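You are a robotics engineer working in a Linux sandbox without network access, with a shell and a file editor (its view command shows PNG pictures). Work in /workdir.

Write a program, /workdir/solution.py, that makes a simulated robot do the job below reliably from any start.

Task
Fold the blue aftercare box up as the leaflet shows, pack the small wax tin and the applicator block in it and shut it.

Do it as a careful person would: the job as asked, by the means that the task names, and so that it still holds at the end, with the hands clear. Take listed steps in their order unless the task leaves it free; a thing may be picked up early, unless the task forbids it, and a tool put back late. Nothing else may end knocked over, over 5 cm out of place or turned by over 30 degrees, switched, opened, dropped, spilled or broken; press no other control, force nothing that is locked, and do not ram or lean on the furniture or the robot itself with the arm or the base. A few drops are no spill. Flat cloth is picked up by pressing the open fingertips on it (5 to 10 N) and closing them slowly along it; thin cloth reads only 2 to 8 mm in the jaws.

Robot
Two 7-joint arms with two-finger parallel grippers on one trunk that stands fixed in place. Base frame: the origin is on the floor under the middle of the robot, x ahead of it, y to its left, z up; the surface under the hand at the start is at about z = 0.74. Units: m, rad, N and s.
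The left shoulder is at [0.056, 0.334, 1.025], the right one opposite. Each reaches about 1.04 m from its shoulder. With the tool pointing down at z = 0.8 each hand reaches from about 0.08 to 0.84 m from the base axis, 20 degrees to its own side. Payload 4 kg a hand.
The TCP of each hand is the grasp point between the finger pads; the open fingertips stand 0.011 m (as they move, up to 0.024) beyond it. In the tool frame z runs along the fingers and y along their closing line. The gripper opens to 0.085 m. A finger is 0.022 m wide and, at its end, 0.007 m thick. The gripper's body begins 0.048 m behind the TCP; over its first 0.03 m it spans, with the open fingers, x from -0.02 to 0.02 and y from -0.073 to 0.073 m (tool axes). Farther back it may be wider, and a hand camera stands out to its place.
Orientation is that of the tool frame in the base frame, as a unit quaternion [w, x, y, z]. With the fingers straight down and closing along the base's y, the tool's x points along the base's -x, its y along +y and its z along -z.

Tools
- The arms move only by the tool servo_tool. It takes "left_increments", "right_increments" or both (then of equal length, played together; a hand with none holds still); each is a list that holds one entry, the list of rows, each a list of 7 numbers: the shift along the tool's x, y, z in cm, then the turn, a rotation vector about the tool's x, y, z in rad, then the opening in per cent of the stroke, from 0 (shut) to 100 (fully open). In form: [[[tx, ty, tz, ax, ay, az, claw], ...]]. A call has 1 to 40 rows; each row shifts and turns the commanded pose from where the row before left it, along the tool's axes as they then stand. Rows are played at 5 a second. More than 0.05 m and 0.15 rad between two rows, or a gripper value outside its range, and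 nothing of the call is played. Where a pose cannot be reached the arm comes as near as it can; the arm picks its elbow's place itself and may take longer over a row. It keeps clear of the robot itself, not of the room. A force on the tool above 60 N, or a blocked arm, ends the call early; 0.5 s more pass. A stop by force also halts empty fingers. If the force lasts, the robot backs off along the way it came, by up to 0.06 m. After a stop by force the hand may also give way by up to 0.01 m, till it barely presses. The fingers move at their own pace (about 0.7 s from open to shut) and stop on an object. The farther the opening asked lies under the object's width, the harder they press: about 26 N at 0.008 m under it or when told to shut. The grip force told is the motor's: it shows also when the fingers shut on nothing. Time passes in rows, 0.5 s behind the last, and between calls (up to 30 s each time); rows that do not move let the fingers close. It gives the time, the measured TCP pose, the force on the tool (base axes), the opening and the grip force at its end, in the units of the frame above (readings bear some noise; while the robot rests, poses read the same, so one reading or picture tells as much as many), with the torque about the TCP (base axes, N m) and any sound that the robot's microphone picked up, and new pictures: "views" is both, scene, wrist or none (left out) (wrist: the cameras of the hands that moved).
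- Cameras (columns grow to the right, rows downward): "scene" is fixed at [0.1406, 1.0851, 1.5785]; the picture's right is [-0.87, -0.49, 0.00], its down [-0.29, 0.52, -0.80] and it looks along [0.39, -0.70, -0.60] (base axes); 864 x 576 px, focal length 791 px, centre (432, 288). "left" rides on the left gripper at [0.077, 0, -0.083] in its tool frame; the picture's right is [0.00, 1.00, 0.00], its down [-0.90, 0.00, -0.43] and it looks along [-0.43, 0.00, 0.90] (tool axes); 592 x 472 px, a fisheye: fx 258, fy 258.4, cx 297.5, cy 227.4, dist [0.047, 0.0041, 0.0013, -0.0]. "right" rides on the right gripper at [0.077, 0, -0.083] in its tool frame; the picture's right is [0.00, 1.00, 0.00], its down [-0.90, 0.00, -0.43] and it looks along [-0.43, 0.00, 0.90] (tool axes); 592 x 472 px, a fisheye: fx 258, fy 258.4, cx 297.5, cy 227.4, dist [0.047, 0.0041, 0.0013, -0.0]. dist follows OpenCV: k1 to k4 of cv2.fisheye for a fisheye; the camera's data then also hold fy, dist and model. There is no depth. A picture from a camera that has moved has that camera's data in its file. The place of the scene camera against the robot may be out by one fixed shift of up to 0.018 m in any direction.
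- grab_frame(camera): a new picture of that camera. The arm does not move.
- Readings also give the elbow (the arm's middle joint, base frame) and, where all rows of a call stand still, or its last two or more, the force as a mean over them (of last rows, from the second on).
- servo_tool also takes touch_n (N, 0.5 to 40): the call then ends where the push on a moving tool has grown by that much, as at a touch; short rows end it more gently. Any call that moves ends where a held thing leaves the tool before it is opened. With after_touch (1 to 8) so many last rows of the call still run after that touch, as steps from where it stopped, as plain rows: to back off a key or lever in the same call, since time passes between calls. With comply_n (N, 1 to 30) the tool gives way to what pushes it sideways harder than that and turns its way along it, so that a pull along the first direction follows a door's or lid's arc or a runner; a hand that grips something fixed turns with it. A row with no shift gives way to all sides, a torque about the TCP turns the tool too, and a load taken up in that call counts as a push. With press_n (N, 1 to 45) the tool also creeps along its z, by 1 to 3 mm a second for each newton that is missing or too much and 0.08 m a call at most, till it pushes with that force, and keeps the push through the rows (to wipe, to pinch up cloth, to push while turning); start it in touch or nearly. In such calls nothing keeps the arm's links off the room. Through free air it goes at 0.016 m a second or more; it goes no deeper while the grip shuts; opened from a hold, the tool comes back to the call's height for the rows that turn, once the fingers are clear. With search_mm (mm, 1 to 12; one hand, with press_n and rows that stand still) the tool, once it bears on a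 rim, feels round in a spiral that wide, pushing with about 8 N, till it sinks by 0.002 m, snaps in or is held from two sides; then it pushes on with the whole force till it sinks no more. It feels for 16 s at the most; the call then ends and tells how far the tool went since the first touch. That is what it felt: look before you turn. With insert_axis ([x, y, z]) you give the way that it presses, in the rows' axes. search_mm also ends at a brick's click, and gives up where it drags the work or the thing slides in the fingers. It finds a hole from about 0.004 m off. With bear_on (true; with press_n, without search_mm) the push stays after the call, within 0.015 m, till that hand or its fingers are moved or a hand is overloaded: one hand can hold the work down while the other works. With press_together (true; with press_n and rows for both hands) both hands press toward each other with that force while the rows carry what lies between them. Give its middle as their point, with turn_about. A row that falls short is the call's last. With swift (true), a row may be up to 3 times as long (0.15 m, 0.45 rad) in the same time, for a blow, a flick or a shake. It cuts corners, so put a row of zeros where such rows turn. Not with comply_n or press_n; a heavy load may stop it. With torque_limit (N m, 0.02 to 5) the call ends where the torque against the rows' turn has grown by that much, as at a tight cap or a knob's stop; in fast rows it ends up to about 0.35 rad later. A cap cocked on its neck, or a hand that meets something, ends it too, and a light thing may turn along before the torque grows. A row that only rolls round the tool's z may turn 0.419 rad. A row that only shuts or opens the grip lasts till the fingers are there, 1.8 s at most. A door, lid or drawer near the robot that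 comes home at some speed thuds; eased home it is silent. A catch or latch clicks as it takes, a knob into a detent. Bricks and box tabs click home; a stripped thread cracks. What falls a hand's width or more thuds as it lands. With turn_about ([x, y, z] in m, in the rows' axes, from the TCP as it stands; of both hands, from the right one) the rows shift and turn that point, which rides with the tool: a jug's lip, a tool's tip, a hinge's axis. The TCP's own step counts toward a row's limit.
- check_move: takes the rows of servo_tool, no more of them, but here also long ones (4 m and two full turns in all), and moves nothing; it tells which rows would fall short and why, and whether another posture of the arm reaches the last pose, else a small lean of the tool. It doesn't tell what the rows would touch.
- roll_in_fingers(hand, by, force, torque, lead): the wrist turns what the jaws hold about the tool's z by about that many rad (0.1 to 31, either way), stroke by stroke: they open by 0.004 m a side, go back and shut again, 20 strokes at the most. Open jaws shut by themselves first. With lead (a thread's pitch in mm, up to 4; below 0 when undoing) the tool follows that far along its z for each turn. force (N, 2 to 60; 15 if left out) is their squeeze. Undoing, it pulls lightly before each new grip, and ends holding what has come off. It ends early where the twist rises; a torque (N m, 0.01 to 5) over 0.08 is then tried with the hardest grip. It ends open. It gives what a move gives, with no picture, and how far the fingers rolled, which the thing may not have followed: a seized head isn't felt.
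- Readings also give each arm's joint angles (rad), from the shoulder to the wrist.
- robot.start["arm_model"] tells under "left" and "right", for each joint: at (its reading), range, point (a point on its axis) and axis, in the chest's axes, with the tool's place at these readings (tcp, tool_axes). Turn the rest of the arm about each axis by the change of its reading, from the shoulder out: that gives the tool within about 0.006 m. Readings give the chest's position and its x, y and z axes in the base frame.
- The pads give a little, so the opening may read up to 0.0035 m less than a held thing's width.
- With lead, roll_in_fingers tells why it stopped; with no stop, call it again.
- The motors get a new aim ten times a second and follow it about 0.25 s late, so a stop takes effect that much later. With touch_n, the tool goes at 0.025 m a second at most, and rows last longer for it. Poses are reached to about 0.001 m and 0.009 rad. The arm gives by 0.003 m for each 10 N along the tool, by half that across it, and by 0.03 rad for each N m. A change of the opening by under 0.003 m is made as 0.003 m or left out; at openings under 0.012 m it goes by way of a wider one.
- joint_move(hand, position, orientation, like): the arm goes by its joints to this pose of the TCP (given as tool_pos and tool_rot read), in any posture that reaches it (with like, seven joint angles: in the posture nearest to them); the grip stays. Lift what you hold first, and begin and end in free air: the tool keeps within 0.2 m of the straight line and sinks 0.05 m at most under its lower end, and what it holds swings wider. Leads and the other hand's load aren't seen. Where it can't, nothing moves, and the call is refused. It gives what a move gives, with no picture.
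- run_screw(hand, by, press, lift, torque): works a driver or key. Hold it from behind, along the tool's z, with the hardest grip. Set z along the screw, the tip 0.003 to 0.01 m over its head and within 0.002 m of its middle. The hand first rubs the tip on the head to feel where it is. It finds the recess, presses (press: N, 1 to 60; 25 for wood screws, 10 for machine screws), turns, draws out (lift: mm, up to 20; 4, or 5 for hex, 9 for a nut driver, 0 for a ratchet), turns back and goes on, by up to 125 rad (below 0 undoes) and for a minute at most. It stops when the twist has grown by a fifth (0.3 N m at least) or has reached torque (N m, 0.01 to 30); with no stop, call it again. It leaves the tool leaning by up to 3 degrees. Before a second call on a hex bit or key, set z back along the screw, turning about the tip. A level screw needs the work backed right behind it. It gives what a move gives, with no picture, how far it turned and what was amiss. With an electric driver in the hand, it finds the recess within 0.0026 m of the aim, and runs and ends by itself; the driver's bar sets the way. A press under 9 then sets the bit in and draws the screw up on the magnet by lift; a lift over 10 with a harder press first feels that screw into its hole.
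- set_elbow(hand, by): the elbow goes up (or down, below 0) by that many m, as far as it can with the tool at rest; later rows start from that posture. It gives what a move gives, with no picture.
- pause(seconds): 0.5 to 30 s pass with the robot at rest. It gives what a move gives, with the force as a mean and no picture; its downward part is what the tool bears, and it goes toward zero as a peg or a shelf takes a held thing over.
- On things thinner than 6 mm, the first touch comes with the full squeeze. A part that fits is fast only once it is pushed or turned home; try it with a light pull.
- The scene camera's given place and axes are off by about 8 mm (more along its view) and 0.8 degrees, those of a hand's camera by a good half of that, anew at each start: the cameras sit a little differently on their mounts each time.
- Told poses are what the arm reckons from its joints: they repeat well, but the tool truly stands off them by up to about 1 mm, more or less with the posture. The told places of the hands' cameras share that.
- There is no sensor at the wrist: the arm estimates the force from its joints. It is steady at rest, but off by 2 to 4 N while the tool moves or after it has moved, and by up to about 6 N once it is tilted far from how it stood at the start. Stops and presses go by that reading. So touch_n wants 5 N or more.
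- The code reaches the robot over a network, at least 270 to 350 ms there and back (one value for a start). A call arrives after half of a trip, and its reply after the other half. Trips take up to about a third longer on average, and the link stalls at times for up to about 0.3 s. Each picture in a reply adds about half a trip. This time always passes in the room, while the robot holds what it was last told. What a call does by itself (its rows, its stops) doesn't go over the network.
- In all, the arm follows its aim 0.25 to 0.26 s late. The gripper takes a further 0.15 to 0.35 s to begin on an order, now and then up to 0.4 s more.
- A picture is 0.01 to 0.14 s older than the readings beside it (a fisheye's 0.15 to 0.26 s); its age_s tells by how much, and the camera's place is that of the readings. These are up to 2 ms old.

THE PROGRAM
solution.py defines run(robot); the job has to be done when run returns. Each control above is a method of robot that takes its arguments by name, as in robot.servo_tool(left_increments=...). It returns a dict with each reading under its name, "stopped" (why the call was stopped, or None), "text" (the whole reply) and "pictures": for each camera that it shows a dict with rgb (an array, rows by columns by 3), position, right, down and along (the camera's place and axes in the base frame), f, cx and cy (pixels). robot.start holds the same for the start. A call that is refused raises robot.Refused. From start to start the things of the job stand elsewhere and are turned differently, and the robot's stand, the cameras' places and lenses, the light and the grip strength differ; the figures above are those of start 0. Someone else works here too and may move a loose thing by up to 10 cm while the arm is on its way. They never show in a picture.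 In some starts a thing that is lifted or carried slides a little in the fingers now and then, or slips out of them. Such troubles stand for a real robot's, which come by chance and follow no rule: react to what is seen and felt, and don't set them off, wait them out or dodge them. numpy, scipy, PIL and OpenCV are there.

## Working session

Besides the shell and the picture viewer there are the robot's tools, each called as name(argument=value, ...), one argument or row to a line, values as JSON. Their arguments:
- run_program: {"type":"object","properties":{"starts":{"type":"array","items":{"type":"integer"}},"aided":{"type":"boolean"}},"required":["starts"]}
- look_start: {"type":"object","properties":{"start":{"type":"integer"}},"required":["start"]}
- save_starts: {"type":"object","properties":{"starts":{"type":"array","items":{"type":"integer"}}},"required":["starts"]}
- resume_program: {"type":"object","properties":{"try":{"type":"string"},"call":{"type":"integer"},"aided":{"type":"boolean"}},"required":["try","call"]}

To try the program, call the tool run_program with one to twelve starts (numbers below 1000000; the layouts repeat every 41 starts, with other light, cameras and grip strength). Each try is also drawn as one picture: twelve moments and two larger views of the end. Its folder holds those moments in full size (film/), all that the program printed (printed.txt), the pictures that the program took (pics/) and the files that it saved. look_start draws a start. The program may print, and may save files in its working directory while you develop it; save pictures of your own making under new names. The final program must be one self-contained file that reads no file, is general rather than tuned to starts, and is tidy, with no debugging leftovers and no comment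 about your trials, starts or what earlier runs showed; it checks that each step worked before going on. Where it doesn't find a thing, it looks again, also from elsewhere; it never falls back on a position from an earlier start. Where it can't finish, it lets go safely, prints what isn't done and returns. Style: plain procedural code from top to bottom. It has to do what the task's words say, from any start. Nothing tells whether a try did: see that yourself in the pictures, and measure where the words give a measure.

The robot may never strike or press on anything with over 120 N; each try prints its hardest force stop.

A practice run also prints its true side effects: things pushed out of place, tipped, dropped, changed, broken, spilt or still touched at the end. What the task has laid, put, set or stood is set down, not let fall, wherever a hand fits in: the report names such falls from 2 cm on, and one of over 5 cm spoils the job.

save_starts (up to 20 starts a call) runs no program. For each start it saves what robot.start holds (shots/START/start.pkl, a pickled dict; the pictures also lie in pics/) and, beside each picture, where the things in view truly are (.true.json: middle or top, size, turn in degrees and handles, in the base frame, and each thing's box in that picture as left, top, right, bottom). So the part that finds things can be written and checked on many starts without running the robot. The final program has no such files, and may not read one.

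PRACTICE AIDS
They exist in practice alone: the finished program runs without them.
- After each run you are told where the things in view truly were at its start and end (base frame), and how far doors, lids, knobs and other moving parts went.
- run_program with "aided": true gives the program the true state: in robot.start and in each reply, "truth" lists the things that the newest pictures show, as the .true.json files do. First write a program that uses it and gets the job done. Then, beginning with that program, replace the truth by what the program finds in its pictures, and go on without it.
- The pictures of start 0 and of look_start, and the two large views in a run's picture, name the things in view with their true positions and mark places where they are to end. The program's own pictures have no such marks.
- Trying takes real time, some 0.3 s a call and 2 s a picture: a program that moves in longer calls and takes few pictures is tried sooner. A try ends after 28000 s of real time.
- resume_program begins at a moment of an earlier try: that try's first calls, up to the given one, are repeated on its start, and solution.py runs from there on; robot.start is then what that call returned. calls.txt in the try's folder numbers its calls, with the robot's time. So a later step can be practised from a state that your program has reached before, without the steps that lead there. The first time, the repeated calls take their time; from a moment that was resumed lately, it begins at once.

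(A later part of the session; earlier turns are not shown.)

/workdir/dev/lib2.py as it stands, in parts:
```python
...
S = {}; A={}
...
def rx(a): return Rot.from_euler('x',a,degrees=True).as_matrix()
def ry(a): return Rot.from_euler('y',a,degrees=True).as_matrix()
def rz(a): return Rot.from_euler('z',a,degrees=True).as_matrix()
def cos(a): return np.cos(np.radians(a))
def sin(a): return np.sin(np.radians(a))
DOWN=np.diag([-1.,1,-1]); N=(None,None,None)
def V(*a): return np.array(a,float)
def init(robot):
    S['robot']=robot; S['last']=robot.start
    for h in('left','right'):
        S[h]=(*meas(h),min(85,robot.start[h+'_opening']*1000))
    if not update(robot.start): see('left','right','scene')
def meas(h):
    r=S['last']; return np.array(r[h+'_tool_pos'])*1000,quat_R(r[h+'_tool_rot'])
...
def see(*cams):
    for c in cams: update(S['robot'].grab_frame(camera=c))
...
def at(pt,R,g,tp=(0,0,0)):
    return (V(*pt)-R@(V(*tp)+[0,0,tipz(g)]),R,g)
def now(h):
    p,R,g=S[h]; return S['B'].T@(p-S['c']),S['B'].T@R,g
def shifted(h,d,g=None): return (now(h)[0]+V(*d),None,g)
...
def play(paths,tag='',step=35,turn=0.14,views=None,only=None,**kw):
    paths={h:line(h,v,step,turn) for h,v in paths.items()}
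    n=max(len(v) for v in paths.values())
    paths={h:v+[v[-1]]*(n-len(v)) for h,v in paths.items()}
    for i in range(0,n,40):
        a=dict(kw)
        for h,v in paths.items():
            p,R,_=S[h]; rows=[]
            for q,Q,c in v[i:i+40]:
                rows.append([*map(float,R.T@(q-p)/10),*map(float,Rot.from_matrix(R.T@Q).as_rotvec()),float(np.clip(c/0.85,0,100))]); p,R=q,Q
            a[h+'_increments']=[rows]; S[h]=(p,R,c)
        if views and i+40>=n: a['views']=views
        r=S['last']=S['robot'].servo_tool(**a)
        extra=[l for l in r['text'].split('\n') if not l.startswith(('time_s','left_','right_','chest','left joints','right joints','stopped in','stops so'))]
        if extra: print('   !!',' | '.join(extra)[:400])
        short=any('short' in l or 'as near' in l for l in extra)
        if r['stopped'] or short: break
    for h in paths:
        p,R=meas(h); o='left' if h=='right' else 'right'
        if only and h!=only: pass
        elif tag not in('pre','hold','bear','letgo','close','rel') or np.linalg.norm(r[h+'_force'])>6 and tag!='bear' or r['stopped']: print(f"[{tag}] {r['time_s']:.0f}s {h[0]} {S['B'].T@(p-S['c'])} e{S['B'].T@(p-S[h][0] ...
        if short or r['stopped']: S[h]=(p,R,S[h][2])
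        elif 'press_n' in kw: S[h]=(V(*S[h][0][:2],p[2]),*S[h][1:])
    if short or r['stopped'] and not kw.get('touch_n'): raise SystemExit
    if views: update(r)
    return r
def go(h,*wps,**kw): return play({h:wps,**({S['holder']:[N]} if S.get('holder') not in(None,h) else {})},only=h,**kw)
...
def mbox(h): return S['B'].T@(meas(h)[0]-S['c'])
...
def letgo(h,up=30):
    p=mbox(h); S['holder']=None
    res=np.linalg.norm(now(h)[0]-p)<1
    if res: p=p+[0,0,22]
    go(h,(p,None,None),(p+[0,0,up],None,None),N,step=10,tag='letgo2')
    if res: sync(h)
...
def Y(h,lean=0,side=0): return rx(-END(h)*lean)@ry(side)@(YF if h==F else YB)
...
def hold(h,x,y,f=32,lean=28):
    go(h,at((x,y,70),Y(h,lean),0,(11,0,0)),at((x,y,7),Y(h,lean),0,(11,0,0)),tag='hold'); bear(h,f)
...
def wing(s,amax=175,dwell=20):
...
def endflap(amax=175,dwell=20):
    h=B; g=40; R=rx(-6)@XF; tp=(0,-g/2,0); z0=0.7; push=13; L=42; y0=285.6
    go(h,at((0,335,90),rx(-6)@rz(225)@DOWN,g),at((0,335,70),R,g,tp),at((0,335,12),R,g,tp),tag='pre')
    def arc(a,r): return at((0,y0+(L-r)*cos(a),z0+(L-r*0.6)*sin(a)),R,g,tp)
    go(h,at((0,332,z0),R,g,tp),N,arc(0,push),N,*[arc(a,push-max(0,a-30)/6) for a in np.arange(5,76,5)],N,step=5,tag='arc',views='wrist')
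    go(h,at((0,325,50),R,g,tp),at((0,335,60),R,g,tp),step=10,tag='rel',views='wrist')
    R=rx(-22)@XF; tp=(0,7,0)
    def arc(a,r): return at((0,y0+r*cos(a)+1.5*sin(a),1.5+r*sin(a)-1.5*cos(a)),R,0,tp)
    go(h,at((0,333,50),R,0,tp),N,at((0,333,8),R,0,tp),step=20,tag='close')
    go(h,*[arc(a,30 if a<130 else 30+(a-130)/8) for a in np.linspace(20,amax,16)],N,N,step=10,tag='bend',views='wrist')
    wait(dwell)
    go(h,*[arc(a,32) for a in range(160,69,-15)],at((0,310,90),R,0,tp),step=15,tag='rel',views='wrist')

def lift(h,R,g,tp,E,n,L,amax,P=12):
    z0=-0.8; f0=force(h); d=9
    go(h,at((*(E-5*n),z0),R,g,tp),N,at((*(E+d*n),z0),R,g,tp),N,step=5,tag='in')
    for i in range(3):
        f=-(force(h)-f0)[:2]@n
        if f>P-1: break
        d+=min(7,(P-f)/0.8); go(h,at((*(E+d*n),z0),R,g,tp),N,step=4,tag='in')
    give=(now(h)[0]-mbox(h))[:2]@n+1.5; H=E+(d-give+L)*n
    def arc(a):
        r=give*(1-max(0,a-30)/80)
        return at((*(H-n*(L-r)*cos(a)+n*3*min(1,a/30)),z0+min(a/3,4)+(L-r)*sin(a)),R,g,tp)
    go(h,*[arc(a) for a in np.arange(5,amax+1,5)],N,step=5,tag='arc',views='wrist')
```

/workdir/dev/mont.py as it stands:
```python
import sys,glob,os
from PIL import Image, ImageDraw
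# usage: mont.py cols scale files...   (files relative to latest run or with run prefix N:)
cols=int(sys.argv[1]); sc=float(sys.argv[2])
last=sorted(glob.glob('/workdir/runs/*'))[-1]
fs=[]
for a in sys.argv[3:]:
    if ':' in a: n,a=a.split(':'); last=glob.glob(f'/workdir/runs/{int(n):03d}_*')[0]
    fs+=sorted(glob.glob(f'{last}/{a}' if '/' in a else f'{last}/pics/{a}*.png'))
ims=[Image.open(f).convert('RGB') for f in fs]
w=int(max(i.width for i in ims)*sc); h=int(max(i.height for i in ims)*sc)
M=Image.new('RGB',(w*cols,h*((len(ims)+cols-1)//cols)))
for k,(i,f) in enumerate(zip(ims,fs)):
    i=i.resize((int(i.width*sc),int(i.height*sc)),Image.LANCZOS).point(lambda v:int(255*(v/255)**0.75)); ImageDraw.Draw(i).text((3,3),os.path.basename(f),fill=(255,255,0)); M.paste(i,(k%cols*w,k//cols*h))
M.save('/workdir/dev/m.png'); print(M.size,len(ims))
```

resume_program(
  try="034_start26",
  call=119,
  aided=true,
)

```text
start 26: the program ran to its end; ended at 578 s after 29 calls; force stops 0; side effects: care box flap is still touched; picture: runs/041_start26/film.png
truly, at the start (base frame, m): blue aftercare box middle [0.497, 0.126, 0.741], turned -11.0 degrees; small wax tin middle [0.715, 0.011, 0.749], turned -25.0 degrees; blue aftercare box inside top [0.497, 0.128, 0.743], turned -11.0 degrees; applicator block middle [0.743, -0.105, 0.749], turned 74.0 degrees; blue aftercare box left lid wing middle [0.447, 0.352, 0.741], turned to 0.0 degrees (shut 90.0, open 0.0); blue aftercare box left back ear middle [0.417, 0.25, 0.741], turned to 0.0 degrees (shut 90.0, open 0.0); blue aftercare box lid middle [0.537, 0.331, 0.741], turned to 0.0 degrees (shut 90.0, open 0.0); blue aftercare box back wall middle [0.517, 0.231, 0.741], turned to -0.0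 degrees (shut 90.0, open 0.0); blue aftercare box inner wall middle [0.465, -0.036, 0.741], turned to 0.0 degrees (shut 90.0, open 0.0); blue aftercare box lid flap middle [0.555, 0.427, 0.741], turned to 0.0 degrees (shut 90.0, open 0.0); blue aftercare box wall top middle [0.471, -0.008, 0.741], turned to -0.0 degrees (shut 90.0, open 0.0); blue aftercare box left side middle [0.396, 0.146, 0.741], turned to -0.0 degrees (shut 90.0, open 0.0); blue aftercare box right lid wing middle [0.627, 0.317, 0.741], turned to 0.0 degrees (shut 90.0, open 0.0); blue aftercare box right back ear middle [0.617, 0.211, 0.741], turned to 0.0 degrees (shut 90.0, open 0.0); blue aftercare box front wall middle [0.476, 0.021, 0.741], turned to -0.0 degrees (shut 90.0, open 0.0); blue aftercare box left front ear middle [0.376, 0.04, 0.741], turned to -0.0 degrees (shut 90.0, open 0.0)
truly, at the end (base frame, m): blue aftercare box middle [0.489, 0.136, 0.742], turned -14.0 degrees; small wax tin middle [0.715, 0.011, 0.749], turned -25.0 degrees; applicator block middle [0.743, -0.105, 0.749], turned 74.0 degrees; blue aftercare box lid flap middle [0.468, 0.051, 0.82], turned to 1.2 degrees (shut 90.0, open 0.0); blue aftercare box wall top middle [0.47, 0.06, 0.792], turned to 92.2 degrees (shut 90.0, open 0.0); blue aftercare box front wall middle [0.47, 0.056, 0.767], turned to 89.4 degrees (shut 90.0, open 0.0); blue aftercare box inner wall middle [0.471, 0.063, 0.767], turned to 87.0 degrees (shut 90.0, open 0.0); blue aftercare box lid middle [0.492, 0.144, 0.805], turned to 83.9 degrees (shut 90.0, open 0.0); blue aftercare box right lid wing middle [0.559, 0.121, 0.786], turned to 93.4 degrees (shut 90.0, open 0.0); blue aftercare box left lid wing middle [0.422, 0.155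, 0.786], turned to 95.1 degrees (shut 90.0, open 0.0); blue aftercare box right side middle [0.564, 0.117, 0.767], turned to 89.7 degrees (shut 90.0, open 0.0); blue aftercare box left side middle [0.415, 0.154, 0.767], turned to 89.7 degrees (shut 90.0, open 0.0); blue aftercare box back wall middle [0.51, 0.216, 0.767], turned to 86.8 degrees (shut 90.0, open 0.0); blue aftercare box right back ear middle [0.555, 0.2, 0.767], turned to 89.4 degrees (shut 90.0, open 0.0); leaflet middle [0.794, 0.41, 0.873], turned -70.0 degrees
truly, parts that move: blue aftercare box left lid wing turns from 90 (shut) to 0 (open) degrees: 0 at the start, 0 to 96.4 on the way, 95.1 at the end; blue aftercare box left back ear turns from 90 (shut) to 0 (open) degrees: 0 at the start, 0 to 90 on the way, 89.4 at the end; blue aftercare box lid turns from 90 (shut) to 0 (open) degrees: 0 at the start, 0 to 94.8 on the way, 83.9 at the end; blue aftercare box back wall turns from 90 (shut) to 0 (open) degrees: -0 at the start, -0 to 90.5 on the way, 86.8 at the end; blue aftercare box inner wall turns from 90 (shut) to 0 (open) degrees: 0 at the start, 0 to 87 on the way, 87 at the end; blue aftercare box lid flap turns from 90 (shut) to 0 (open) degrees: 0 at the start, -70.4 to 82.1 on the way, 1.2 at the end; blue aftercare box wall top turns from 90 (shut) to 0 (open) degrees: -0 at the start, -0 to 92.7 on the way, 92.2 at the end; blue aftercare box left side turns from 90 (shut) to 0 (open) degrees: -0 at the start, -0 to 89.7 on the way, 89.7 at the end
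 1. -1.] o0.0 oF[ 1. -0. -2.] 
      bw=25.0 lbe=84.3 lid=7.3 rs=89.6 box=[0.483, 0.123, 0.741] -13.0 t0
[push] 552s l [  0.8  96.6 205.5] e[ 0.8 -0.4 -0.4] 0.5d F[-2.  1. -0.] o0.0 oF[-1.  1. -2.] 
      bw=65.8 lbe=88.0 lid=33.0 rbe=87.9 rs=89.4 box=[0.483, 0.121, 0.744] -13.0 t2
[push] 556s l [  0.5   5.  127.7] e[ 0.5 -0.7  0.1] 0.3d F[-2.  2.  0.] o0.0 oF[-1.  1. -1.] 
      bw=90.5 lbe=90.0 lid=59.0 rbe=90.0 box=[0.482, 0.119, 0.741] -13.0 t0
[ramp] 557s r [  0.6 -89.4  74.4] e[ 0.6 -0.4  0.1] 0.3d F[-0. -0. -1.] o0.0 oF[-2.  2.  0.] 
      iw=86.9 lid=59.5 rfe=89.6 wt=92.3 box=[0.483, 0.122, 0.741] -13.0 t0
[push] 559s l [  1.2  -0.7 118.6] e[ 1.2 -0.6  0.7] 0.3d F[-1.  0.  2.] o0.0 oF[-0. -0. -1.] 
      lid=65.1 box=[0.483, 0.123, 0.741] -13.0 t0
       box=[0.483, 0.123, 0.741] -13.0 t0
[push] 561s l [  1.4  -1.  116.1] e[1.4 2.4 5. ] 0.8d F[-2.  4. 10.] o0.0 oF[-1. -3. -3.] 
      bw=88.7 lbe=89.5 lf=77.8 lid=68.2 rbe=89.5 box=[0.483, 0.123, 0.741] -13.0 t0
       box=[0.483, 0.123, 0.741] -13.0 t0
[push] 563s l [  1.9  -1.6 111.4] e[1.9 4.7 7.3] 0.5d F[-4.  9. 14.] o0.0 oF[  1.  -7. -10.] 
      bw=87.5 lf=70.4 lid=72.2 box=[0.484, 0.124, 0.741] -13.0 t0
[push] 565s l [  2.   -2.8 107.5] e[ 2.   5.7 10.5] 0.4d F[-5. 11. 20.] o0.0 oF[  2. -11. -13.] 
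      bw=85.8 lf=62.4 lid=76.2 llw=96.0 rlw=94.4 box=[0.485, 0.124, 0.741] -13.0 t0
      lf=62.2 box=[0.485, 0.124, 0.741] -13.0 t0
      bw=87.7 lf=58.4 lid=78.5 box=[0.485, 0.124, 0.741] -13.0 t0
[push] 569s l [ 2.  -5.7 93.7] e[2.  5.4 7.6] 0.2d F[-4.  9. 14.] o0.0 oF[  0. -10.  -7.] 
      bw=86.9 lf=40.1 lid=86.0 llw=95.4 rlw=93.8 box=[0.486, 0.124, 0.745] -13.0 t3
      lf=39.4 lid=86.3 box=[0.486, 0.124, 0.746] -13.0 t3
[push] 571s l [  0.4 -11.8  79.4] e[0.4 0.5 4.3] 0.3d F[-3.  3. 10.] o0.0 oF[-1.  1. -1.] 
      bw=87.6 lf=-19.7 lid=92.1 llw=95.1 rlw=93.6 box=[0.49, 0.139, 0.741] -14.0 t0
      lf=-21.7 box=[0.49, 0.139, 0.741] -14.0 t0
[press] 575s l [  0.9 -52.4  72.7] e[ 3.9  0.4 15.6] 0.6d F[-4.  3. 29.] o0.0 oF[-1.  0. -1.] 
      bw=88.2 lf=-70.4 lid=94.8 ls=89.7 rs=89.7 box=[0.487, 0.123, 0.741] -14.0 t0
[letgo2] 577s l [  0.7 -37.  113.6] e[ 0.7 -0.8  0.9] 0.5d F[-1.  1. -1.] o0.0 oF[-1.  0. -1.] 
      bw=86.8 lf=0.9 lid=83.9 box=[0.489, 0.136, 0.741] -14.0 t0
      lf=1.1 box=[0.489, 0.136, 0.741] -14.0 t0
{'iw': 87.0, 'fw': 89.4, 'wt': 92.2, 'lfe': 89.6, 'rs': 89.7, 'ls': 89.7, 'lf': 1.1, 'lbe': 89.5, 'rbe': 89.4, 'rlw': 93.4, 'lid': 83.9, 'llw': 95.1, 'bw': 86.8, 'rfe': 89.6}
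```

```bash
cd /workdir; ls runs/041_start26/pics | grep png | tr '\n' ' '; head -20 runs/041_start26/printed.txt
```

```text
164_left.png 164_right.png 164_scene.png 165_left.png 166_right.png 167_scene.png 168_left.png 168_right.png 169_left.png 169_right.png 170_left.png 170_right.png 170_scene.png 172_right.png 173_left.png 174_left.png 175_left.png 176_right.png 177_left.png 178_right.png 179_left.png 180_right.png 181_left.png 182_right.png 183_left.png 184_right.png 185_right.png 187_left.png 188_right.png 189_left.png 190_right.png 191_left.png 191_scene.png 193_left.png 194_right.png       fw=89.5 iw=86.5 lbe=84.3 lf=82.0 lfe=89.6 lid=18.8 llw=96.2 ls=89.6 rbe=83.1 rlw=94.6 rs=89.6 wt=92.7 box=[0.484, 0.12, 0.741] -12.0 t0
{'iw': 86.5, 'fw': 89.5, 'wt': 92.7, 'lfe': 89.6, 'rs': 89.6, 'ls': 89.6, 'lf': 82.0, 'lbe': 84.3, 'rbe': 83.1, 'rlw': 94.6, 'lid': 18.8, 'llw': 96.2}
[grip] 529s l [-68.5 215.   67.1] e[-0.4 -1.1 -1.1] 0.4d F[-3. -0. -1.] o2.8 oF[ 0.  0. 19.] 
      bw=3.7 lid=16.8 box=[0.484, 0.12, 0.741] -12.0 t0
[raise] 534s l [-68.3  99.9 156. ] e[-0.2  0.5 -0.2] 0.3d F[-1.  3. -4.] o2.8 oF[-0. -1. 21.] 
      bw=69.2 lbe=88.2 lid=3.0 rbe=88.2 rs=89.4 box=[0.484, 0.12, 0.743] -12.0 t1
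      bw=26.0 lbe=84.5 lid=6.5 llw=96.2 rbe=83.3 box=[0.485, 0.12, 0.741] -13.0 t0
[letgo2] 542s r [ -2.4 -44.  106.9] e[ -2.7  -2.4 -13.4] 1.0d F[ 0.  1. -1.] o0.0 oF[ 1. -0. -2.] 
      bw=25.0 lbe=84.3 lid=7.3 rs=89.6 box=[0.483, 0.123, 0.741] -13.0 t0
[push] 552s l [  0.8  96.6 205.5] e[ 0.8 -0.4 -0.4] 0.5d F[-2.  1. -0.] o0.0 oF[-1.  1. -2.] 
      bw=65.8 lbe=88.0 lid=33.0 rbe=87.9 rs=89.4 box=[0.483, 0.121, 0.744] -13.0 t2
[push] 556s l [  0.5   5.  127.7] e[ 0.5 -0.7  0.1] 0.3d F[-2.  2.  0.] o0.0 oF[-1.  1. -1.] 
      bw=90.5 lbe=90.0 lid=59.0 rbe=90.0 box=[0.482, 0.119, 0.741] -13.0 t0
[ramp] 557s r [  0.6 -89.4  74.4] e[ 0.6 -0.4  0.1] 0.3d F[-0. -0. -1.] o0.0 oF[-2.  2.  0.] 
      iw=86.9 lid=59.5 rfe=89.6 wt=92.3 box=[0.483, 0.122, 0.741] -13.0 t0
[push] 559s l [  1.2  -0.7 118.6] e[ 1.2 -0.6  0.7] 0.3d F[-1.  0.  2.] o0.0 oF[-0. -0. -1.] 
      lid=65.1 box=[0.483, 0.123, 0.741] -13.0 t0
       box=[0.483, 0.123, 0.741] -13.0 t0
[push] 561s l [  1.4  -1.  116.1] e[1.4 2.4 5. ] 0.8d F[-2.  4. 10.] o0.0 oF[-1. -3. -3.] 
      bw=88.7 lbe=89.5 lf=77.8 lid=68.2 rbe=89.5 box=[0.483, 0.123, 0.741] -13.0 t0
```

```bash
cd /workdir; python3 dev/mont.py 3 0.8 41:176_ 178_ 180_ 182_ 184_ 185_
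```

```text
(1419, 754) 6
```

View /workdir/dev/m.png

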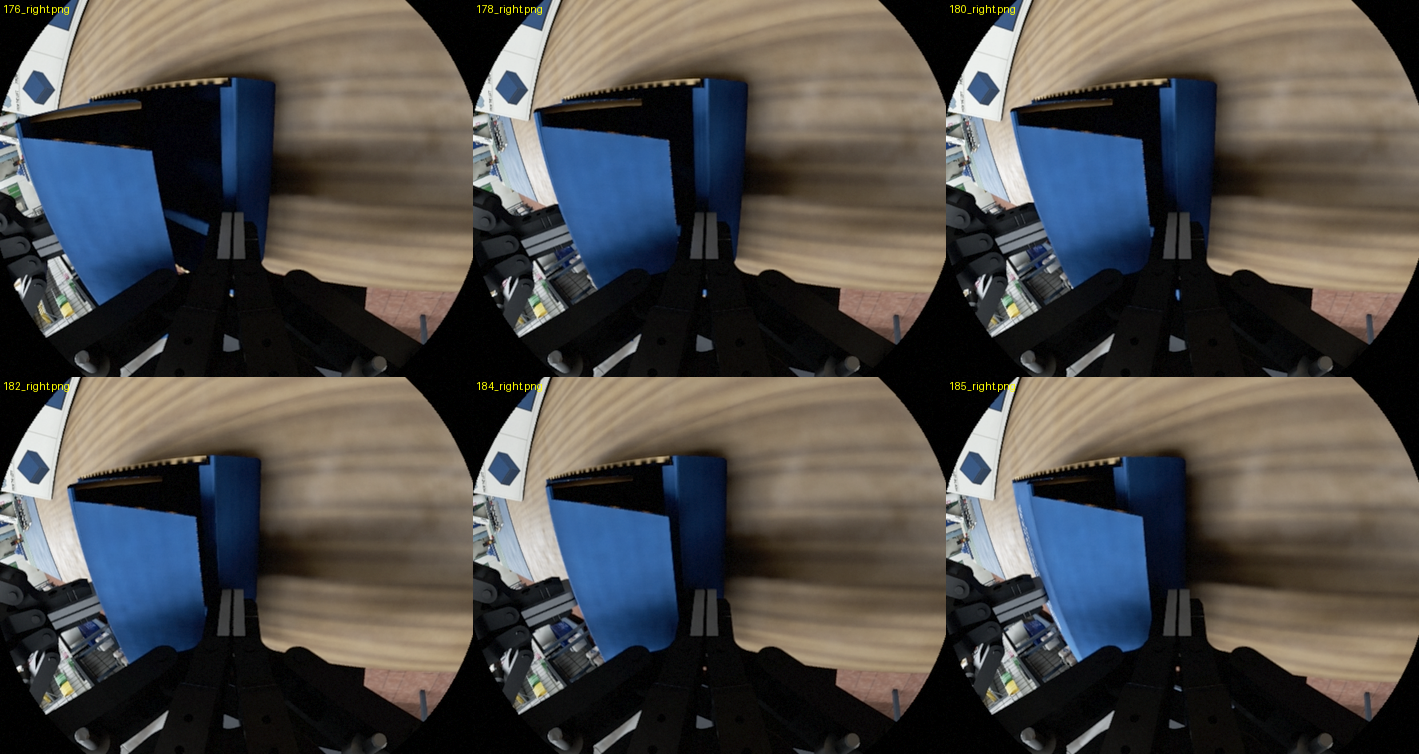

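```bash
cd /workdir; grep -E " 55[0-9]\." runs/041_start26/calls.txt; cat > dev/e12b.py <<'E'
def lidpt(bw,lid,u,n,x=0): return V(x,81.7,1.5)+rx(bw)@(V(0,51,0)+rx(lid)@V(0,u,n))
def run(robot):
    init(robot); S[F]=(*S[F][:2],0); S[B]=(*S[B][:2],0)
    tp=(-11,0,0); RF=Y(F,42)
    def b(a): return at(lidpt(90,a,110,-1.5),Y(B,35-a/4),0,tp)
    def f(a,d,fl): return at(lidpt(90,a,153,0)+rx(90+a+fl)@V(0,d,-1.5),RF,0,tp)
    go(F,at((0,-110,70),rx(30)@rz(-225)@DOWN,0),at((0,-100,100),RF,0,tp),tag='pre',views='wrist')
    go(F,f(60,28,70),f(60,28,106),N,step=6,tag='in',views='wrist')
    aa=np.linspace(60,79,8)
    play({B:[b(a) for a in aa],F:[f(a,28-(a-60)*0.8,106-max(0,a-73)*2) for a in aa]},tag='both',views='wrist')
    go(F,at((0,-100,70),RF,0,tp),at((0,-86,45),RF,0,tp),tag='pre',views='wrist')
    for a in(84,90):
        go(B,b(a),N,step=4,tag='push',views='wrist'); see('right')
    go(B,shifted(B,(0,-25,0)),shifted(B,(-3,-25,-18)),N,N,step=5,tag='press',views='both')
    letgo(B,40); see('left','right'); print(A)
E
cat dev/lib2.py dev/e12b.py > solution.py
```

```text
129 551.7 s servo_tool
130 555.7 s servo_tool
131 557.1 s servo_tool
132 558.9 s servo_tool
133 559.4 s grab_frame
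```

resume_program(
  try="041_start26",
  call=130,
  aided=true,
)

```text
start 26: the program ran to its end; ended at 577 s after 12 calls; force stops 0; side effects: care box lid is still touched; picture: runs/042_start26/film.png
truly, at the start (base frame, m): blue aftercare box middle [0.497, 0.126, 0.741], turned -11.0 degrees; small wax tin middle [0.715, 0.011, 0.749], turned -25.0 degrees; blue aftercare box inside top [0.497, 0.128, 0.743], turned -11.0 degrees; applicator block middle [0.743, -0.105, 0.749], turned 74.0 degrees; blue aftercare box left lid wing middle [0.447, 0.352, 0.741], turned to 0.0 degrees (shut 90.0, open 0.0); blue aftercare box left back ear middle [0.417, 0.25, 0.741], turned to 0.0 degrees (shut 90.0, open 0.0); blue aftercare box lid middle [0.537, 0.331, 0.741], turned to 0.0 degrees (shut 90.0, open 0.0); blue aftercare box back wall middle [0.517, 0.231, 0.741], turned to -0.0 degrees (shut 90.0, open 0.0); blue aftercare box inner wall middle [0.465, -0.036, 0.741], turned to 0.0 degrees (shut 90.0, open 0.0); blue aftercare box lid flap middle [0.555, 0.427, 0.741], turned to 0.0 degrees (shut 90.0, open 0.0); blue aftercare box wall top middle [0.471, -0.008, 0.741], turned to -0.0 degrees (shut 90.0, open 0.0); blue aftercare box left side middle [0.396, 0.146, 0.741], turned to -0.0 degrees (shut 90.0, open 0.0); blue aftercare box right lid wing middle [0.627, 0.317, 0.741], turned to 0.0 degrees (shut 90.0, open 0.0); blue aftercare box right back ear middle [0.617, 0.211, 0.741], turned to 0.0 degrees (shut 90.0, open 0.0); blue aftercare box front wall middle [0.476, 0.021, 0.741], turned to -0.0 degrees (shut 90.0, open 0.0); blue aftercare box left front ear middle [0.376, 0.04, 0.741], turned to -0.0 degrees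 (shut 90.0, open 0.0)
truly, at the end (base frame, m): blue aftercare box middle [0.481, 0.115, 0.741], turned -13.0 degrees; small wax tin middle [0.715, 0.011, 0.749], turned -25.0 degrees; applicator block middle [0.743, -0.105, 0.749], turned 74.0 degrees; blue aftercare box wall top middle [0.463, 0.038, 0.792], turned to 92.5 degrees (shut 90.0, open 0.0); blue aftercare box front wall middle [0.463, 0.035, 0.767], turned to 89.5 degrees (shut 90.0, open 0.0); blue aftercare box lid flap middle [0.467, 0.052, 0.813], turned to 100.5 degrees (shut 90.0, open 0.0); blue aftercare box lid middle [0.484, 0.126, 0.813], turned to 78.3 degrees (shut 90.0, open 0.0); blue aftercare box left lid wing middle [0.414, 0.133, 0.795], turned to 96.1 degrees (shut 90.0, open 0.0); blue aftercare box right lid wing middle [0.55, 0.102, 0.795], turned to 94.5 degrees (shut 90.0, open 0.0); blue aftercare box left side middle [0.406, 0.132, 0.767], turned to 89.5 degrees (shut 90.0, open 0.0); blue aftercare box right side middle [0.556, 0.097, 0.767], turned to 89.5 degrees (shut 90.0, open 0.0); blue aftercare box back wall middle [0.5, 0.196, 0.767], turned to 86.1 degrees (shut 90.0, open 0.0)
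truly, parts that move: blue aftercare box left lid wing turns from 90 (shut) to 0 (open) degrees: 0 at the start, 0 to 96.4 on the way, 96.1 at the end; blue aftercare box left back ear turns from 90 (shut) to 0 (open) degrees: 0 at the start, 0 to 90.1 on the way, 89.3 at the end; blue aftercare box lid turns from 90 (shut) to 0 (open) degrees: 0 at the start, 0 to 92.3 on the way, 78.3 at the end; blue aftercare box back wall turns from 90 (shut) to 0 (open) degrees: -0 at the start, -0 to 90.5 on the way, 86.1 at the end; blue aftercare box inner wall turns from 90 (shut) to 0 (open) degrees: 0 at the start, 0 to 86.7 on the way, 86.7 at the end; blue aftercare box lid flap turns from 90 (shut) to 0 (open) degrees: 0 at the start, 0 to 106.4 on the way, 100.5 at the end; blue aftercare box wall top turns from 90 (shut) to 0 (open) degrees: -0 at the start, -0 to 92.7 on the way, 92.5 at the end; blue aftercare box left side turns from 90 (shut) to 0 (open) degrees: -0 at the start, -0 to 89.6 on the way, 89.5 at the end
      bw=90.5 fw=89.5 lbe=90.0 lf=82.1 lid=59.0 llw=96.2 ls=89.5 rbe=90.0 rlw=94.6 rs=89.4 wt=92.5 box=[0.482, 0.119, 0.741] -13.0 t0
      lid=58.5 box=[0.482, 0.119, 0.741] -13.0 t0
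[in] 562s r [  0.9 -83.4 113.1] e[ 0.9 -0.2  0.4] 0.3d F[-1.  0. -1.] o0.0 oF[-1.  2. -0.] 
      lf=106.4 box=[0.482, 0.119, 0.741] -13.0 t0
[both] 564s l [ 0.  -8.6 95.5] e[0.  0.5 0.3] 0.3d F[-1. -0.  1.] o0.0 oF[-1.  1. -1.] 
[both] 564s r [  0.5 -95.9  79.9] e[ 0.5 -0.1  0.3] 0.3d F[-1.  1. -1.] o0.0 oF[-1. -0.  1.] 
      lf=105.5 lid=78.8 box=[0.482, 0.117, 0.741] -13.0 t0
      lf=100.6 box=[0.482, 0.117, 0.741] -13.0 t0
[push] 568s l [  0.1 -10.8  86.1] e[ 0.1  0.2 -0. ] 0.1d F[-1.  1.  0.] o0.0 oF[-1.  2. -1.] 
      lid=85.2 box=[0.481, 0.115, 0.741] -13.0 t0
[push] 570s l [ -0.7 -11.9  75.3] e[-0.7  0.5  0.2] 0.2d F[-1. -0.  1.] o0.0 oF[-1.  2. -1.] 
      iw=86.7 lid=92.3 box=[0.481, 0.115, 0.741] -13.0 t0
[press] 574s l [ -0.3 -36.9  73. ] e[ 2.7  0.5 15.9] 0.6d F[-4.  3. 29.] o0.0 oF[-1.  2. -1.] 
       box=[0.481, 0.115, 0.741] -13.0 t0
[letgo2] 576s l [ -0.8 -36.8 113.7] e[-0.5  0.1  0.7] 0.2d F[-0.  0. -1.] o0.0 oF[-2.  3. -1.] 
      bw=86.1 lid=78.3 box=[0.481, 0.115, 0.741] -13.0 t0
{'wt': 92.5, 'fw': 89.5, 'lid': 78.3, 'lf': 100.5, 'rlw': 94.5, 'llw': 96.1, 'bw': 86.1, 'rs': 89.5, 'ls': 89.5, 'rbe': 90.1, 'lbe': 90.1, 'iw': 86.7}
```

```bash
cd /workdir; cat > dev/e13.py <<'E'
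def lidpt(bw,lid,u,n,x=0): return V(x,81.7,1.5)+rx(bw)@(V(0,51,0)+rx(lid)@V(0,u,n))
def close_lid(f0):
    letgo(F,70)
    go(F,at((0,-50,80),Y(F,15),0),tag='pre',views='wrist'); hold(F,0,-45,20,15)
    def pose(b,l,g,up=0): return at(lidpt(b,l,85+up*sin(40),18+up*cos(40),-70),rx(b+l)@ry(6)@Y(B,40),g)
    go(B,at((-40,290,130),rx(-10)@rz(225)@DOWN,30),pose(0,0,30,60),pose(0,0,30),pose(0,0,0),N,N,N,tag='grip',views='wrist')
    go(B,*[pose(70*t,0,0) for t in np.linspace(0,1,15)],N,tag='raise',views='wrist')
    go(B,*[pose(a,0,0) for a in range(70,29,-5)],pose(30,0,30),N,N,pose(30,0,30,60),tag='rel',views='wrist')
    letgo(F,70)
    RF=Y(F,42); R=Y(B,35); tp=(-11,0,0)
    go(F,at((0,-100,90),RF,0,tp),at((0,-86,45),RF,0,tp),tag='pre',views='wrist')
    go(B,at((0,290,220),R,0,tp),at((0,285,90),R,0,tp),tag='pre',views='wrist')
    go(B,*[at(lidpt(a,0,153,-1.5)+[0,-9,-13],R,0,tp) for a in range(30,91,5)],N,tag='push',views='wrist')
    def b(a): return at(lidpt(90,a,110,-1.5),Y(B,35-a/4),0,tp)
    def f(a,d,fl): return at(lidpt(90,a,153,0)+rx(90+a+fl)@V(0,d,-1.5),RF,0,tp)
    go(B,*[b(a) for a in range(10,61,5)],N,step=10,tag='push',views='wrist')
    go(F,at((0,-120,60),RF,0,tp),at((0,-120,110),RF,0,tp),tag='pre',views='wrist')
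    go(F,*[f(60,28,x) for x in np.linspace(f0,104,6)],N,step=6,tag='in',views='wrist')
    aa=np.linspace(60,79,8)
    play({B:[b(a) for a in aa],F:[f(a,28-(a-60)*0.8,104-max(0,a-73)*2) for a in aa]},tag='both',views='wrist')
    go(F,at((0,-100,70),RF,0,tp),at((0,-86,45),RF,0,tp),tag='pre',views='wrist')
    for a in(84,90):
        go(B,b(a),N,step=4,tag='push',views='wrist'); see('right')
    go(B,shifted(B,(0,-25,0)),shifted(B,(-3,-25,-18)),N,N,step=5,tag='press',views='both')
    letgo(B,40); see('left','right'); print(A)
def run(robot):
    init(robot)
    hold(F,0,205,35,22)
    wing(-1,170,1); wing(1,170,1); endflap(110,1)
    close_lid(40)
E
sed -i 's/z0+min(a\/3,4)+(L-r)\*sin(a))/z0+min(a\/3,4)-max(0,a-20)\/10+(L-r)*sin(a))/' dev/lib2.py
sed -i "s/go(h,\*\[arc(a,32) for a in range(160,69,-15)\]/go(h,*[arc(a,32) for a in range(amax-10,49,-10)]/" dev/lib2.py
cat dev/lib2.py dev/e13.py > solution.py
```

```text
(no output)
```

resume_program(
  try="030_start26",
  call=75,
  aided=true,
)

```text
start 26: the program ran to its end; ended at 475 s after 53 calls; force stops 0; side effects: none; picture: runs/043_start26/film.png
truly, at the start (base frame, m): blue aftercare box middle [0.497, 0.126, 0.741], turned -11.0 degrees; small wax tin middle [0.715, 0.011, 0.749], turned -25.0 degrees; blue aftercare box inside top [0.497, 0.128, 0.743], turned -11.0 degrees; applicator block middle [0.743, -0.105, 0.749], turned 74.0 degrees; blue aftercare box left lid wing middle [0.447, 0.352, 0.741], turned to 0.0 degrees (shut 90.0, open 0.0); blue aftercare box left back ear middle [0.417, 0.25, 0.741], turned to 0.0 degrees (shut 90.0, open 0.0); blue aftercare box lid middle [0.537, 0.331, 0.741], turned to 0.0 degrees (shut 90.0, open 0.0); blue aftercare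 box back wall middle [0.517, 0.231, 0.741], turned to -0.0 degrees (shut 90.0, open 0.0); blue aftercare box inner wall middle [0.465, -0.036, 0.741], turned to 0.0 degrees (shut 90.0, open 0.0); blue aftercare box lid flap middle [0.555, 0.427, 0.741], turned to 0.0 degrees (shut 90.0, open 0.0); blue aftercare box wall top middle [0.471, -0.008, 0.741], turned to -0.0 degrees (shut 90.0, open 0.0); blue aftercare box left side middle [0.396, 0.146, 0.741], turned to -0.0 degrees (shut 90.0, open 0.0); blue aftercare box right lid wing middle [0.627, 0.317, 0.741], turned to 0.0 degrees (shut 90.0, open 0.0); blue aftercare box right back ear middle [0.617, 0.211, 0.741], turned to 0.0 degrees (shut 90.0, open 0.0); blue aftercare box front wall middle [0.476, 0.021, 0.741], turned to -0.0 degrees (shut 90.0, open 0.0); blue aftercare box left front ear middle [0.376, 0.04, 0.741], turned to -0.0 degrees (shut 90.0, open 0.0)
truly, at the end (base frame, m): blue aftercare box middle [0.492, 0.121, 0.742], turned -10.0 degrees; small wax tin middle [0.715, 0.011, 0.749], turned -25.0 degrees; blue aftercare box inside top [0.492, 0.123, 0.743], turned -10.0 degrees; applicator block middle [0.743, -0.105, 0.749], turned 74.0 degrees; blue aftercare box wall top middle [0.479, 0.044, 0.792], turned to 92.7 degrees (shut 90.0, open 0.0); blue aftercare box front wall middle [0.478, 0.041, 0.767], turned to 89.5 degrees (shut 90.0, open 0.0); blue aftercare box inner wall middle [0.479, 0.048, 0.767], turned to 86.5 degrees (shut 90.0, open 0.0); blue aftercare box left side middle [0.416, 0.134, 0.767], turned to 89.7 degrees (shut 90.0, open 0.0); blue aftercare box right side middle [0.568, 0.108, 0.767], turned to 89.7 degrees (shut 90.0, open 0.0); blue aftercare box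 left back ear middle [0.458, 0.209, 0.767], turned to 84.3 degrees (shut 90.0, open 0.0); blue aftercare box right back ear middle [0.554, 0.194, 0.767], turned to 83.2 degrees (shut 90.0, open 0.0); blue aftercare box back wall middle [0.51, 0.227, 0.742], turned to 0.0 degrees (shut 90.0, open 0.0); leaflet middle [0.794, 0.41, 0.873], turned -70.0 degrees
truly, parts that move: blue aftercare box left lid wing turns from 90 (shut) to 0 (open) degrees: 0 at the start, 0 to 3.5 on the way, 3.5 at the end; blue aftercare box left back ear turns from 90 (shut) to 0 (open) degrees: 0 at the start, -27.9 to 158.6 on the way, 84.3 at the end; blue aftercare box lid turns from 90 (shut) to 0 (open) degrees: 0 at the start, -1 to 0.1 on the way, -0 at the end; blue aftercare box back wall turns from 90 (shut) to 0 (open) degrees: -0 at the start, -2.3 to -0 on the way, 0 at the end; blue aftercare box inner wall turns from 90 (shut) to 0 (open) degrees: 0 at the start, -2.4 to 123.2 on the way, 86.5 at the end; blue aftercare box lid flap turns from 90 (shut) to 0 (open) degrees: 0 at the start, 0 to 109.8 on the way, 60.3 at the end; blue aftercare box wall top turns from 90 (shut) to 0 (open) degrees: -0 at the start, -2.7 to 93.8 on the way, 92.7 at the end; blue aftercare box left side turns from 90 (shut) to 0 (open) degrees: -0 at the start, -0 to 146.8 on the way, 89.7 at the end
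3 221.8  26.5] e[7.1 0.4 2.6] 1.4d F[11.  2. -1.] o42.0 oF[-3. -2. 24.] 
[arc] 371s l [ 62.  221.4  64. ] e[ 7.5 -0.1  7. ] 1.8d F[9. 2. 9.] o41.6 oF[-4. -2. 24.] 
      rlw=62.7 box=[0.492, 0.123, 0.742] -10.0 t0
      rlw=30.2 box=[0.492, 0.123, 0.742] -10.0 t0
[bend] 380s l [ 53.1 247.6  36. ] e[ 1.5 -1.6  2.8] 0.6d F[2. 0. 3.] o0.0 oF[-4. -2. 24.] 
      rlw=161.6 box=[0.492, 0.123, 0.742] -10.0 t0
      rlw=91.5 box=[0.492, 0.123, 0.742] -10.0 t0
[arc] 396s l [ -0.2 280.8  64.6] e[-0.2  3.5  4.1] 0.9d F[-1.  7.  7.] o41.2 oF[-4. -4. 24.] 
      lf=68.9 box=[0.492, 0.122, 0.742] -10.0 t0
      lf=33.3 box=[0.492, 0.122, 0.742] -10.0 t0
[bend] 405s l [ -0.5 290.7  49.3] e[-0.5 -1.5 -0.5] 0.2d F[-0.  2. -0.] o0.0 oF[-4. -4. 25.] 
      lf=109.8 box=[0.492, 0.122, 0.742] -10.0 t0
      lf=60.3 box=[0.492, 0.122, 0.742] -10.0 t0
[letgo2] 414s r [ -2.2 205.8  97.8] e[-0.4  0.  -0.8] 0.2d F[ 0. -0. -1.] o0.0 oF[-1. -0. -1.] 
      fw=89.5 lfe=89.6 rfe=89.6 box=[0.492, 0.121, 0.742] -10.0 t0
[bear1] 421s r [ -0.9 -40.7  28.4] e[ 1.2  2.9 10.7] 0.4d F[-1.  0. 14.] o0.0 oF[-1. -0. -1.] 
[bear2] 422s r [ -1.  -40.7  28.3] e[ 3.   4.3 14.1] 0.6d F[ 0.  0. 18.] o0.0 oF[-1. -0. -1.] 
[grip] 427s l [-68.4 230.7  36.6] e[-0.3 -2.4 -1.2] 0.2d F[-1.  0. -0.] o0.0 oF[ 0.  0. 18.] 
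[raise] 431s l [-68.   97.7 155. ] e[ 0.1 -1.7 -1.2] 0.5d F[-0.  1. -1.] o0.0 oF[ 0.  0. 18.] 
[letgo2] 438s r [ -1.3 -39.7  99.7] e[-0.3  1.   1.4] 0.1d F[ 1.  1. -0.] o0.0 oF[-1.  1. -0.] 
[push] 448s l [ -0.3  95.1 204.8] e[-0.3 -1.9 -1.1] 0.3d F[-2.  1. -1.] o0.0 oF[-0.  1. -1.] 
[push] 452s l [  0.2   4.2 126.8] e[ 0.2 -1.5 -0.8] 0.4d F[-0. -0. -1.] o0.0 oF[ 0.  1. -1.] 
[in] 460s r [  0.5 -84.6 113. ] e[ 0.5 -0.4  0. ] 0.4d F[-1.  2. -1.] o0.0 oF[-1. -1. -1.] 
[both] 462s l [ -0.2 -10.8  94.3] e[-0.2 -1.7 -0.9] 0.3d F[-1. -1. -0.] o0.0 oF[-1.  2. -1.] 
[both] 462s r [  0.1 -96.   79.6] e[ 0.1  0.2 -0.2] 0.3d F[-1.  2. -1.] o0.0 oF[-1. -1. -0.] 
[push] 466s l [ -0.3 -12.8  85.1] e[-0.3 -1.8 -1. ] 0.2d F[-1.  1. -1.] o0.0 oF[-1.  2. -1.] 
[push] 468s l [  0.1 -13.8  74. ] e[ 0.1 -1.4 -1.1] 0.2d F[-1.  2. -1.] o0.0 oF[-1.  2. -1.] 
[press] 472s l [ -3.  -39.   56.2] e[ 0.  -1.6 -0.9] 0.2d F[-1.  1.  0.] o0.0 oF[-1.  2. -1.] 
[letgo2] 474s l [ -2.9 -40.5  95.7] e[ 0.1 -1.5 -0.5] 0.3d F[ 0.  1. -1.] o0.0 oF[-1.  2. -1.] 
{'lid': -0.0, 'rlw': 91.5, 'llw': 3.5, 'bw': 0.0, 'lf': 60.3, 'rbe': 83.2, 'lbe': 84.3, 'rs': 89.7, 'ls': 89.7, 'iw': 86.5, 'wt': 92.7, 'fw': 89.5, 'lfe': 89.6, 'rfe': 89.6}
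```

```bash
cd /workdir; head -20 runs/043_start26/printed.txt; sed -n 74,110p runs/043_start26/calls.txt | tr '\n' ' '; ls runs/043_start26/pics | grep png | head -8;  python3 dev/mont.py 3 0.8 $(ls runs/043_start26/pics | grep png | head -6 | sed 's/.png//')
```

```text
      bw=-0.2 iw=86.4 lbe=84.4 ls=89.7 rbe=83.2 rs=89.7 wt=92.8 box=[0.493, 0.123, 0.742] -10.0 t0
[bear1] 333s r [ -0.3 205.6  28.5] e[ 2.5  5.3 18.9] 1.3d F[ 0.  2. 17.] o0.0 oF[-1. -0. -1.] 
[bear2] 334s r [ -0.4 205.5  28.4] e[ 2.8  6.6 24.9] 1.4d F[-1. -0. 23.] o0.0 oF[-1. -0. -2.] 
[in] 339s l [-93.5 220.6  26.2] e[-8.8 -0.9  2.3] 1.5d F[-16.   2.  11.] o42.8 oF[-1.  0. 22.] 
[arc] 343s l [-62.4 220.1  56.6] e[-0.8 -1.4  0.3] 0.0d F[-1.  0. -1.] o40.0 oF[ 3.  1. 22.] 
      bw=-0.0 llw=3.5 box=[0.497, 0.122, 0.742] -11.0 t0
[bend] 353s l [-52.5 247.7  33. ] e[-0.9 -1.5 -0.2] 0.2d F[-1.  1. -1.] o0.0 oF[ 3.  1. 22.] 
       box=[0.497, 0.122, 0.742] -11.0 t0
[in] 364s l [ 90.3 221.   26.2] e[ 5.5 -0.5  2.3] 1.1d F[9. 1. 0.] o41.6 oF[-1. -1. 23.] 
[in] 365s l [ 87.5 221.4  26.2] e[ 6.3 -0.1  2.3] 1.2d F[10.  1. -1.] o41.6 oF[-2. -2. 24.] 
[in] 367s l [ 86.3 221.8  26.5] e[7.1 0.4 2.6] 1.4d F[11.  2. -1.] o42.0 oF[-3. -2. 24.] 
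[arc] 371s l [ 62.  221.4  64. ] e[ 7.5 -0.1  7. ] 1.8d F[9. 2. 9.] o41.6 oF[-4. -2. 24.] 
      rlw=62.7 box=[0.492, 0.123, 0.742] -10.0 t0
      rlw=30.2 box=[0.492, 0.123, 0.742] -10.0 t0
[bend] 380s l [ 53.1 247.6  36. ] e[ 1.5 -1.6  2.8] 0.6d F[2. 0. 3.] o0.0 oF[-4. -2. 24.] 
      rlw=161.6 box=[0.492, 0.123, 0.742] -10.0 t0
      rlw=91.5 box=[0.492, 0.123, 0.742] -10.0 t0
[arc] 396s l [ -0.2 280.8  64.6] e[-0.2  3.5  4.1] 0.9d F[-1.  7.  7.] o41.2 oF[-4. -4. 24.] 
      lf=68.9 box=[0.492, 0.122, 0.742] -10.0 t0
      lf=33.3 box=[0.492, 0.122, 0.742] -10.0 t0
74 326.6 s servo_tool 75 328.7 s servo_tool 76 330.3 s servo_tool 77 332.8 s servo_tool 78 334.1 s servo_tool 79 336.5 s servo_tool 80 339.1 s servo_tool 81 343.2 s servo_tool 82 345.9 s servo_tool 83 348.2 s servo_tool 84 352.9 s servo_tool 85 355.1 s pause 86 358.3 s servo_tool 87 361.4 s servo_tool 88 364.1 s servo_tool 89 365.3 s servo_tool 90 366.6 s servo_tool 91 370.6 s servo_tool 92 373.3 s servo_tool 93 375.7 s servo_tool 94 380.3 s servo_tool 95 382.5 s pause 96 385.7 s servo_tool 97 389.7 s servo_tool 98 395.5 s servo_tool 99 397.9 s servo_tool 100 400.3 s servo_tool 101 405.0 s servo_tool 102 407.2 s pause 103 410.2 s servo_tool 104 413.6 s servo_tool 105 416.8 s servo_tool 106 419.1 s servo_tool 107 420.9 s servo_tool 108 422.4 s servo_tool 109 427.0 s servo_tool 110 431.3 s servo_tool 106_left.png
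106_right.png
107_left.png
107_right.png
109_left.png
109_right.png
111_left.png
111_right.png
(1419, 754) 6
```

View /workdir/dev/m.png

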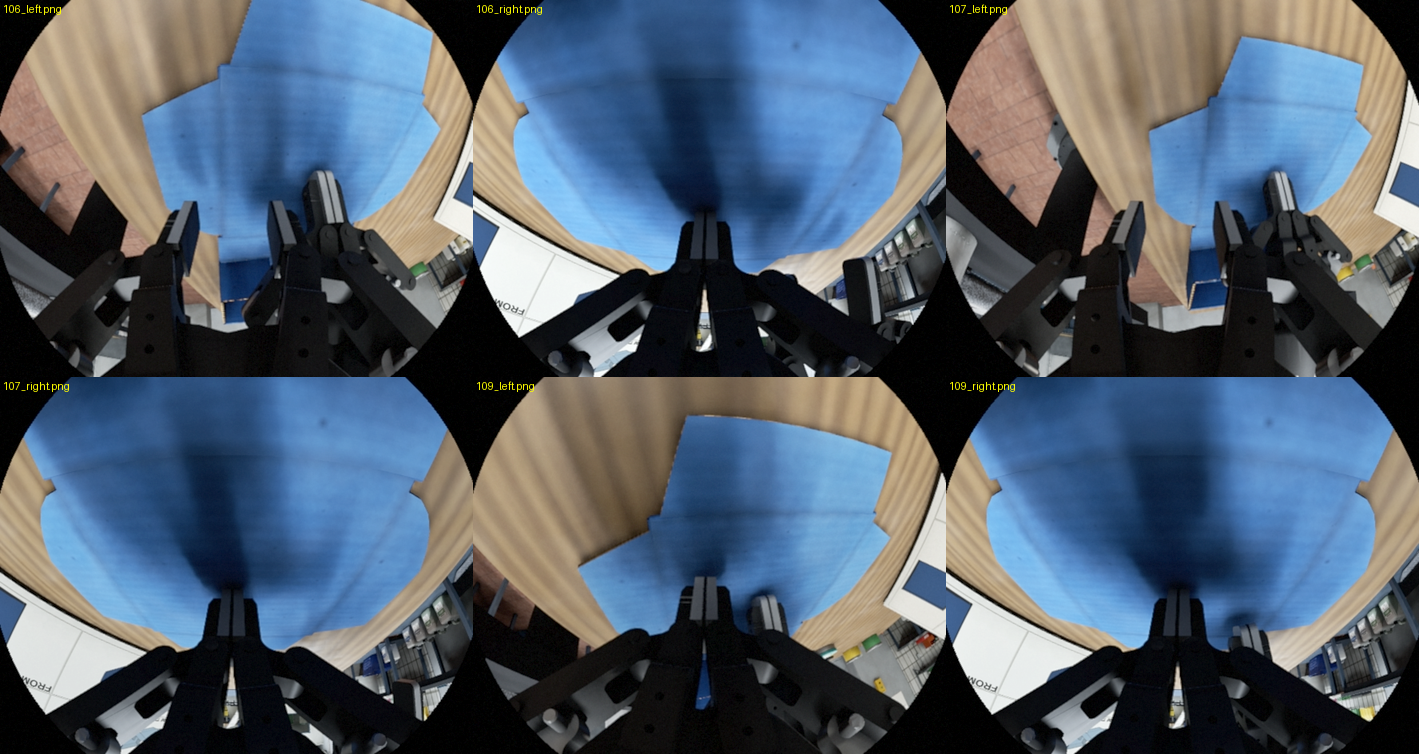

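```bash
cd /workdir; python3 - <<'E'
s=open('dev/lib2.py').read()
s=s.replace("        extra=[l for l","        S.setdefault('log',[]).append({h:(S[h][0],S[h][1],*meas(h),r[h+'_joint angles'],r.get(h+'_mean force') or r[h+'_force'],r[h+'_ft_torque']) for h in('left','right')}); pickle.dump(S['log'],open('log.pkl','wb'))\n        extra=[l for l")
i=s.index('def lift(')
s=s[:i]+'''def lift(h,R,g,tp,E,n,L,amax,P=12):
    z0=0.6; d=4
    go(h,at((*(E-5*n),z0),R,g,tp),N,step=5,tag='in')
    out=(S['B']@V(*n,0))[0]
    for d in (7,14):
        z0+=out*0.9
        go(h,at((*(E+d*n),z0),R,g,tp),N,step=4,tag='in')
    give=(now(h)[0]-mbox(h))[:2]@n+1.5; H=E+(d-give+L)*n
    def arc(a):
        r=give*(1-max(0,a-30)/80)
        return at((*(H-n*(L-r)*cos(a)+n*3*min(1,a/30)),z0+min(a/3,4)-max(0,a-20)/10+(L-r)*sin(a)),R,g,tp)
    go(h,*[arc(a) for a in np.arange(5,amax+1,5)],N,step=5,tag='arc',views='wrist')
'''
open('dev/lib2.py','w').write(s)
s=open('dev/e13.py').read()
s=s[:s.index('def run')]+'''def run(robot):
    init(robot); S[F]=(*S[F][:2],0); S[B]=(*S[B][:2],0); letgo(F,20); hold(F,0,205,35,22)
    go(B,at((0,320,110),rx(-10)@rz(225)@DOWN,30),tag='pre',views='wrist')
    wing(-1,170,1)
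    close_lid(40)
'''
open('dev/e13.py','w').write(s)
E
cat dev/lib2.py dev/e13.py > solution.py
```

```text
(no output)
```

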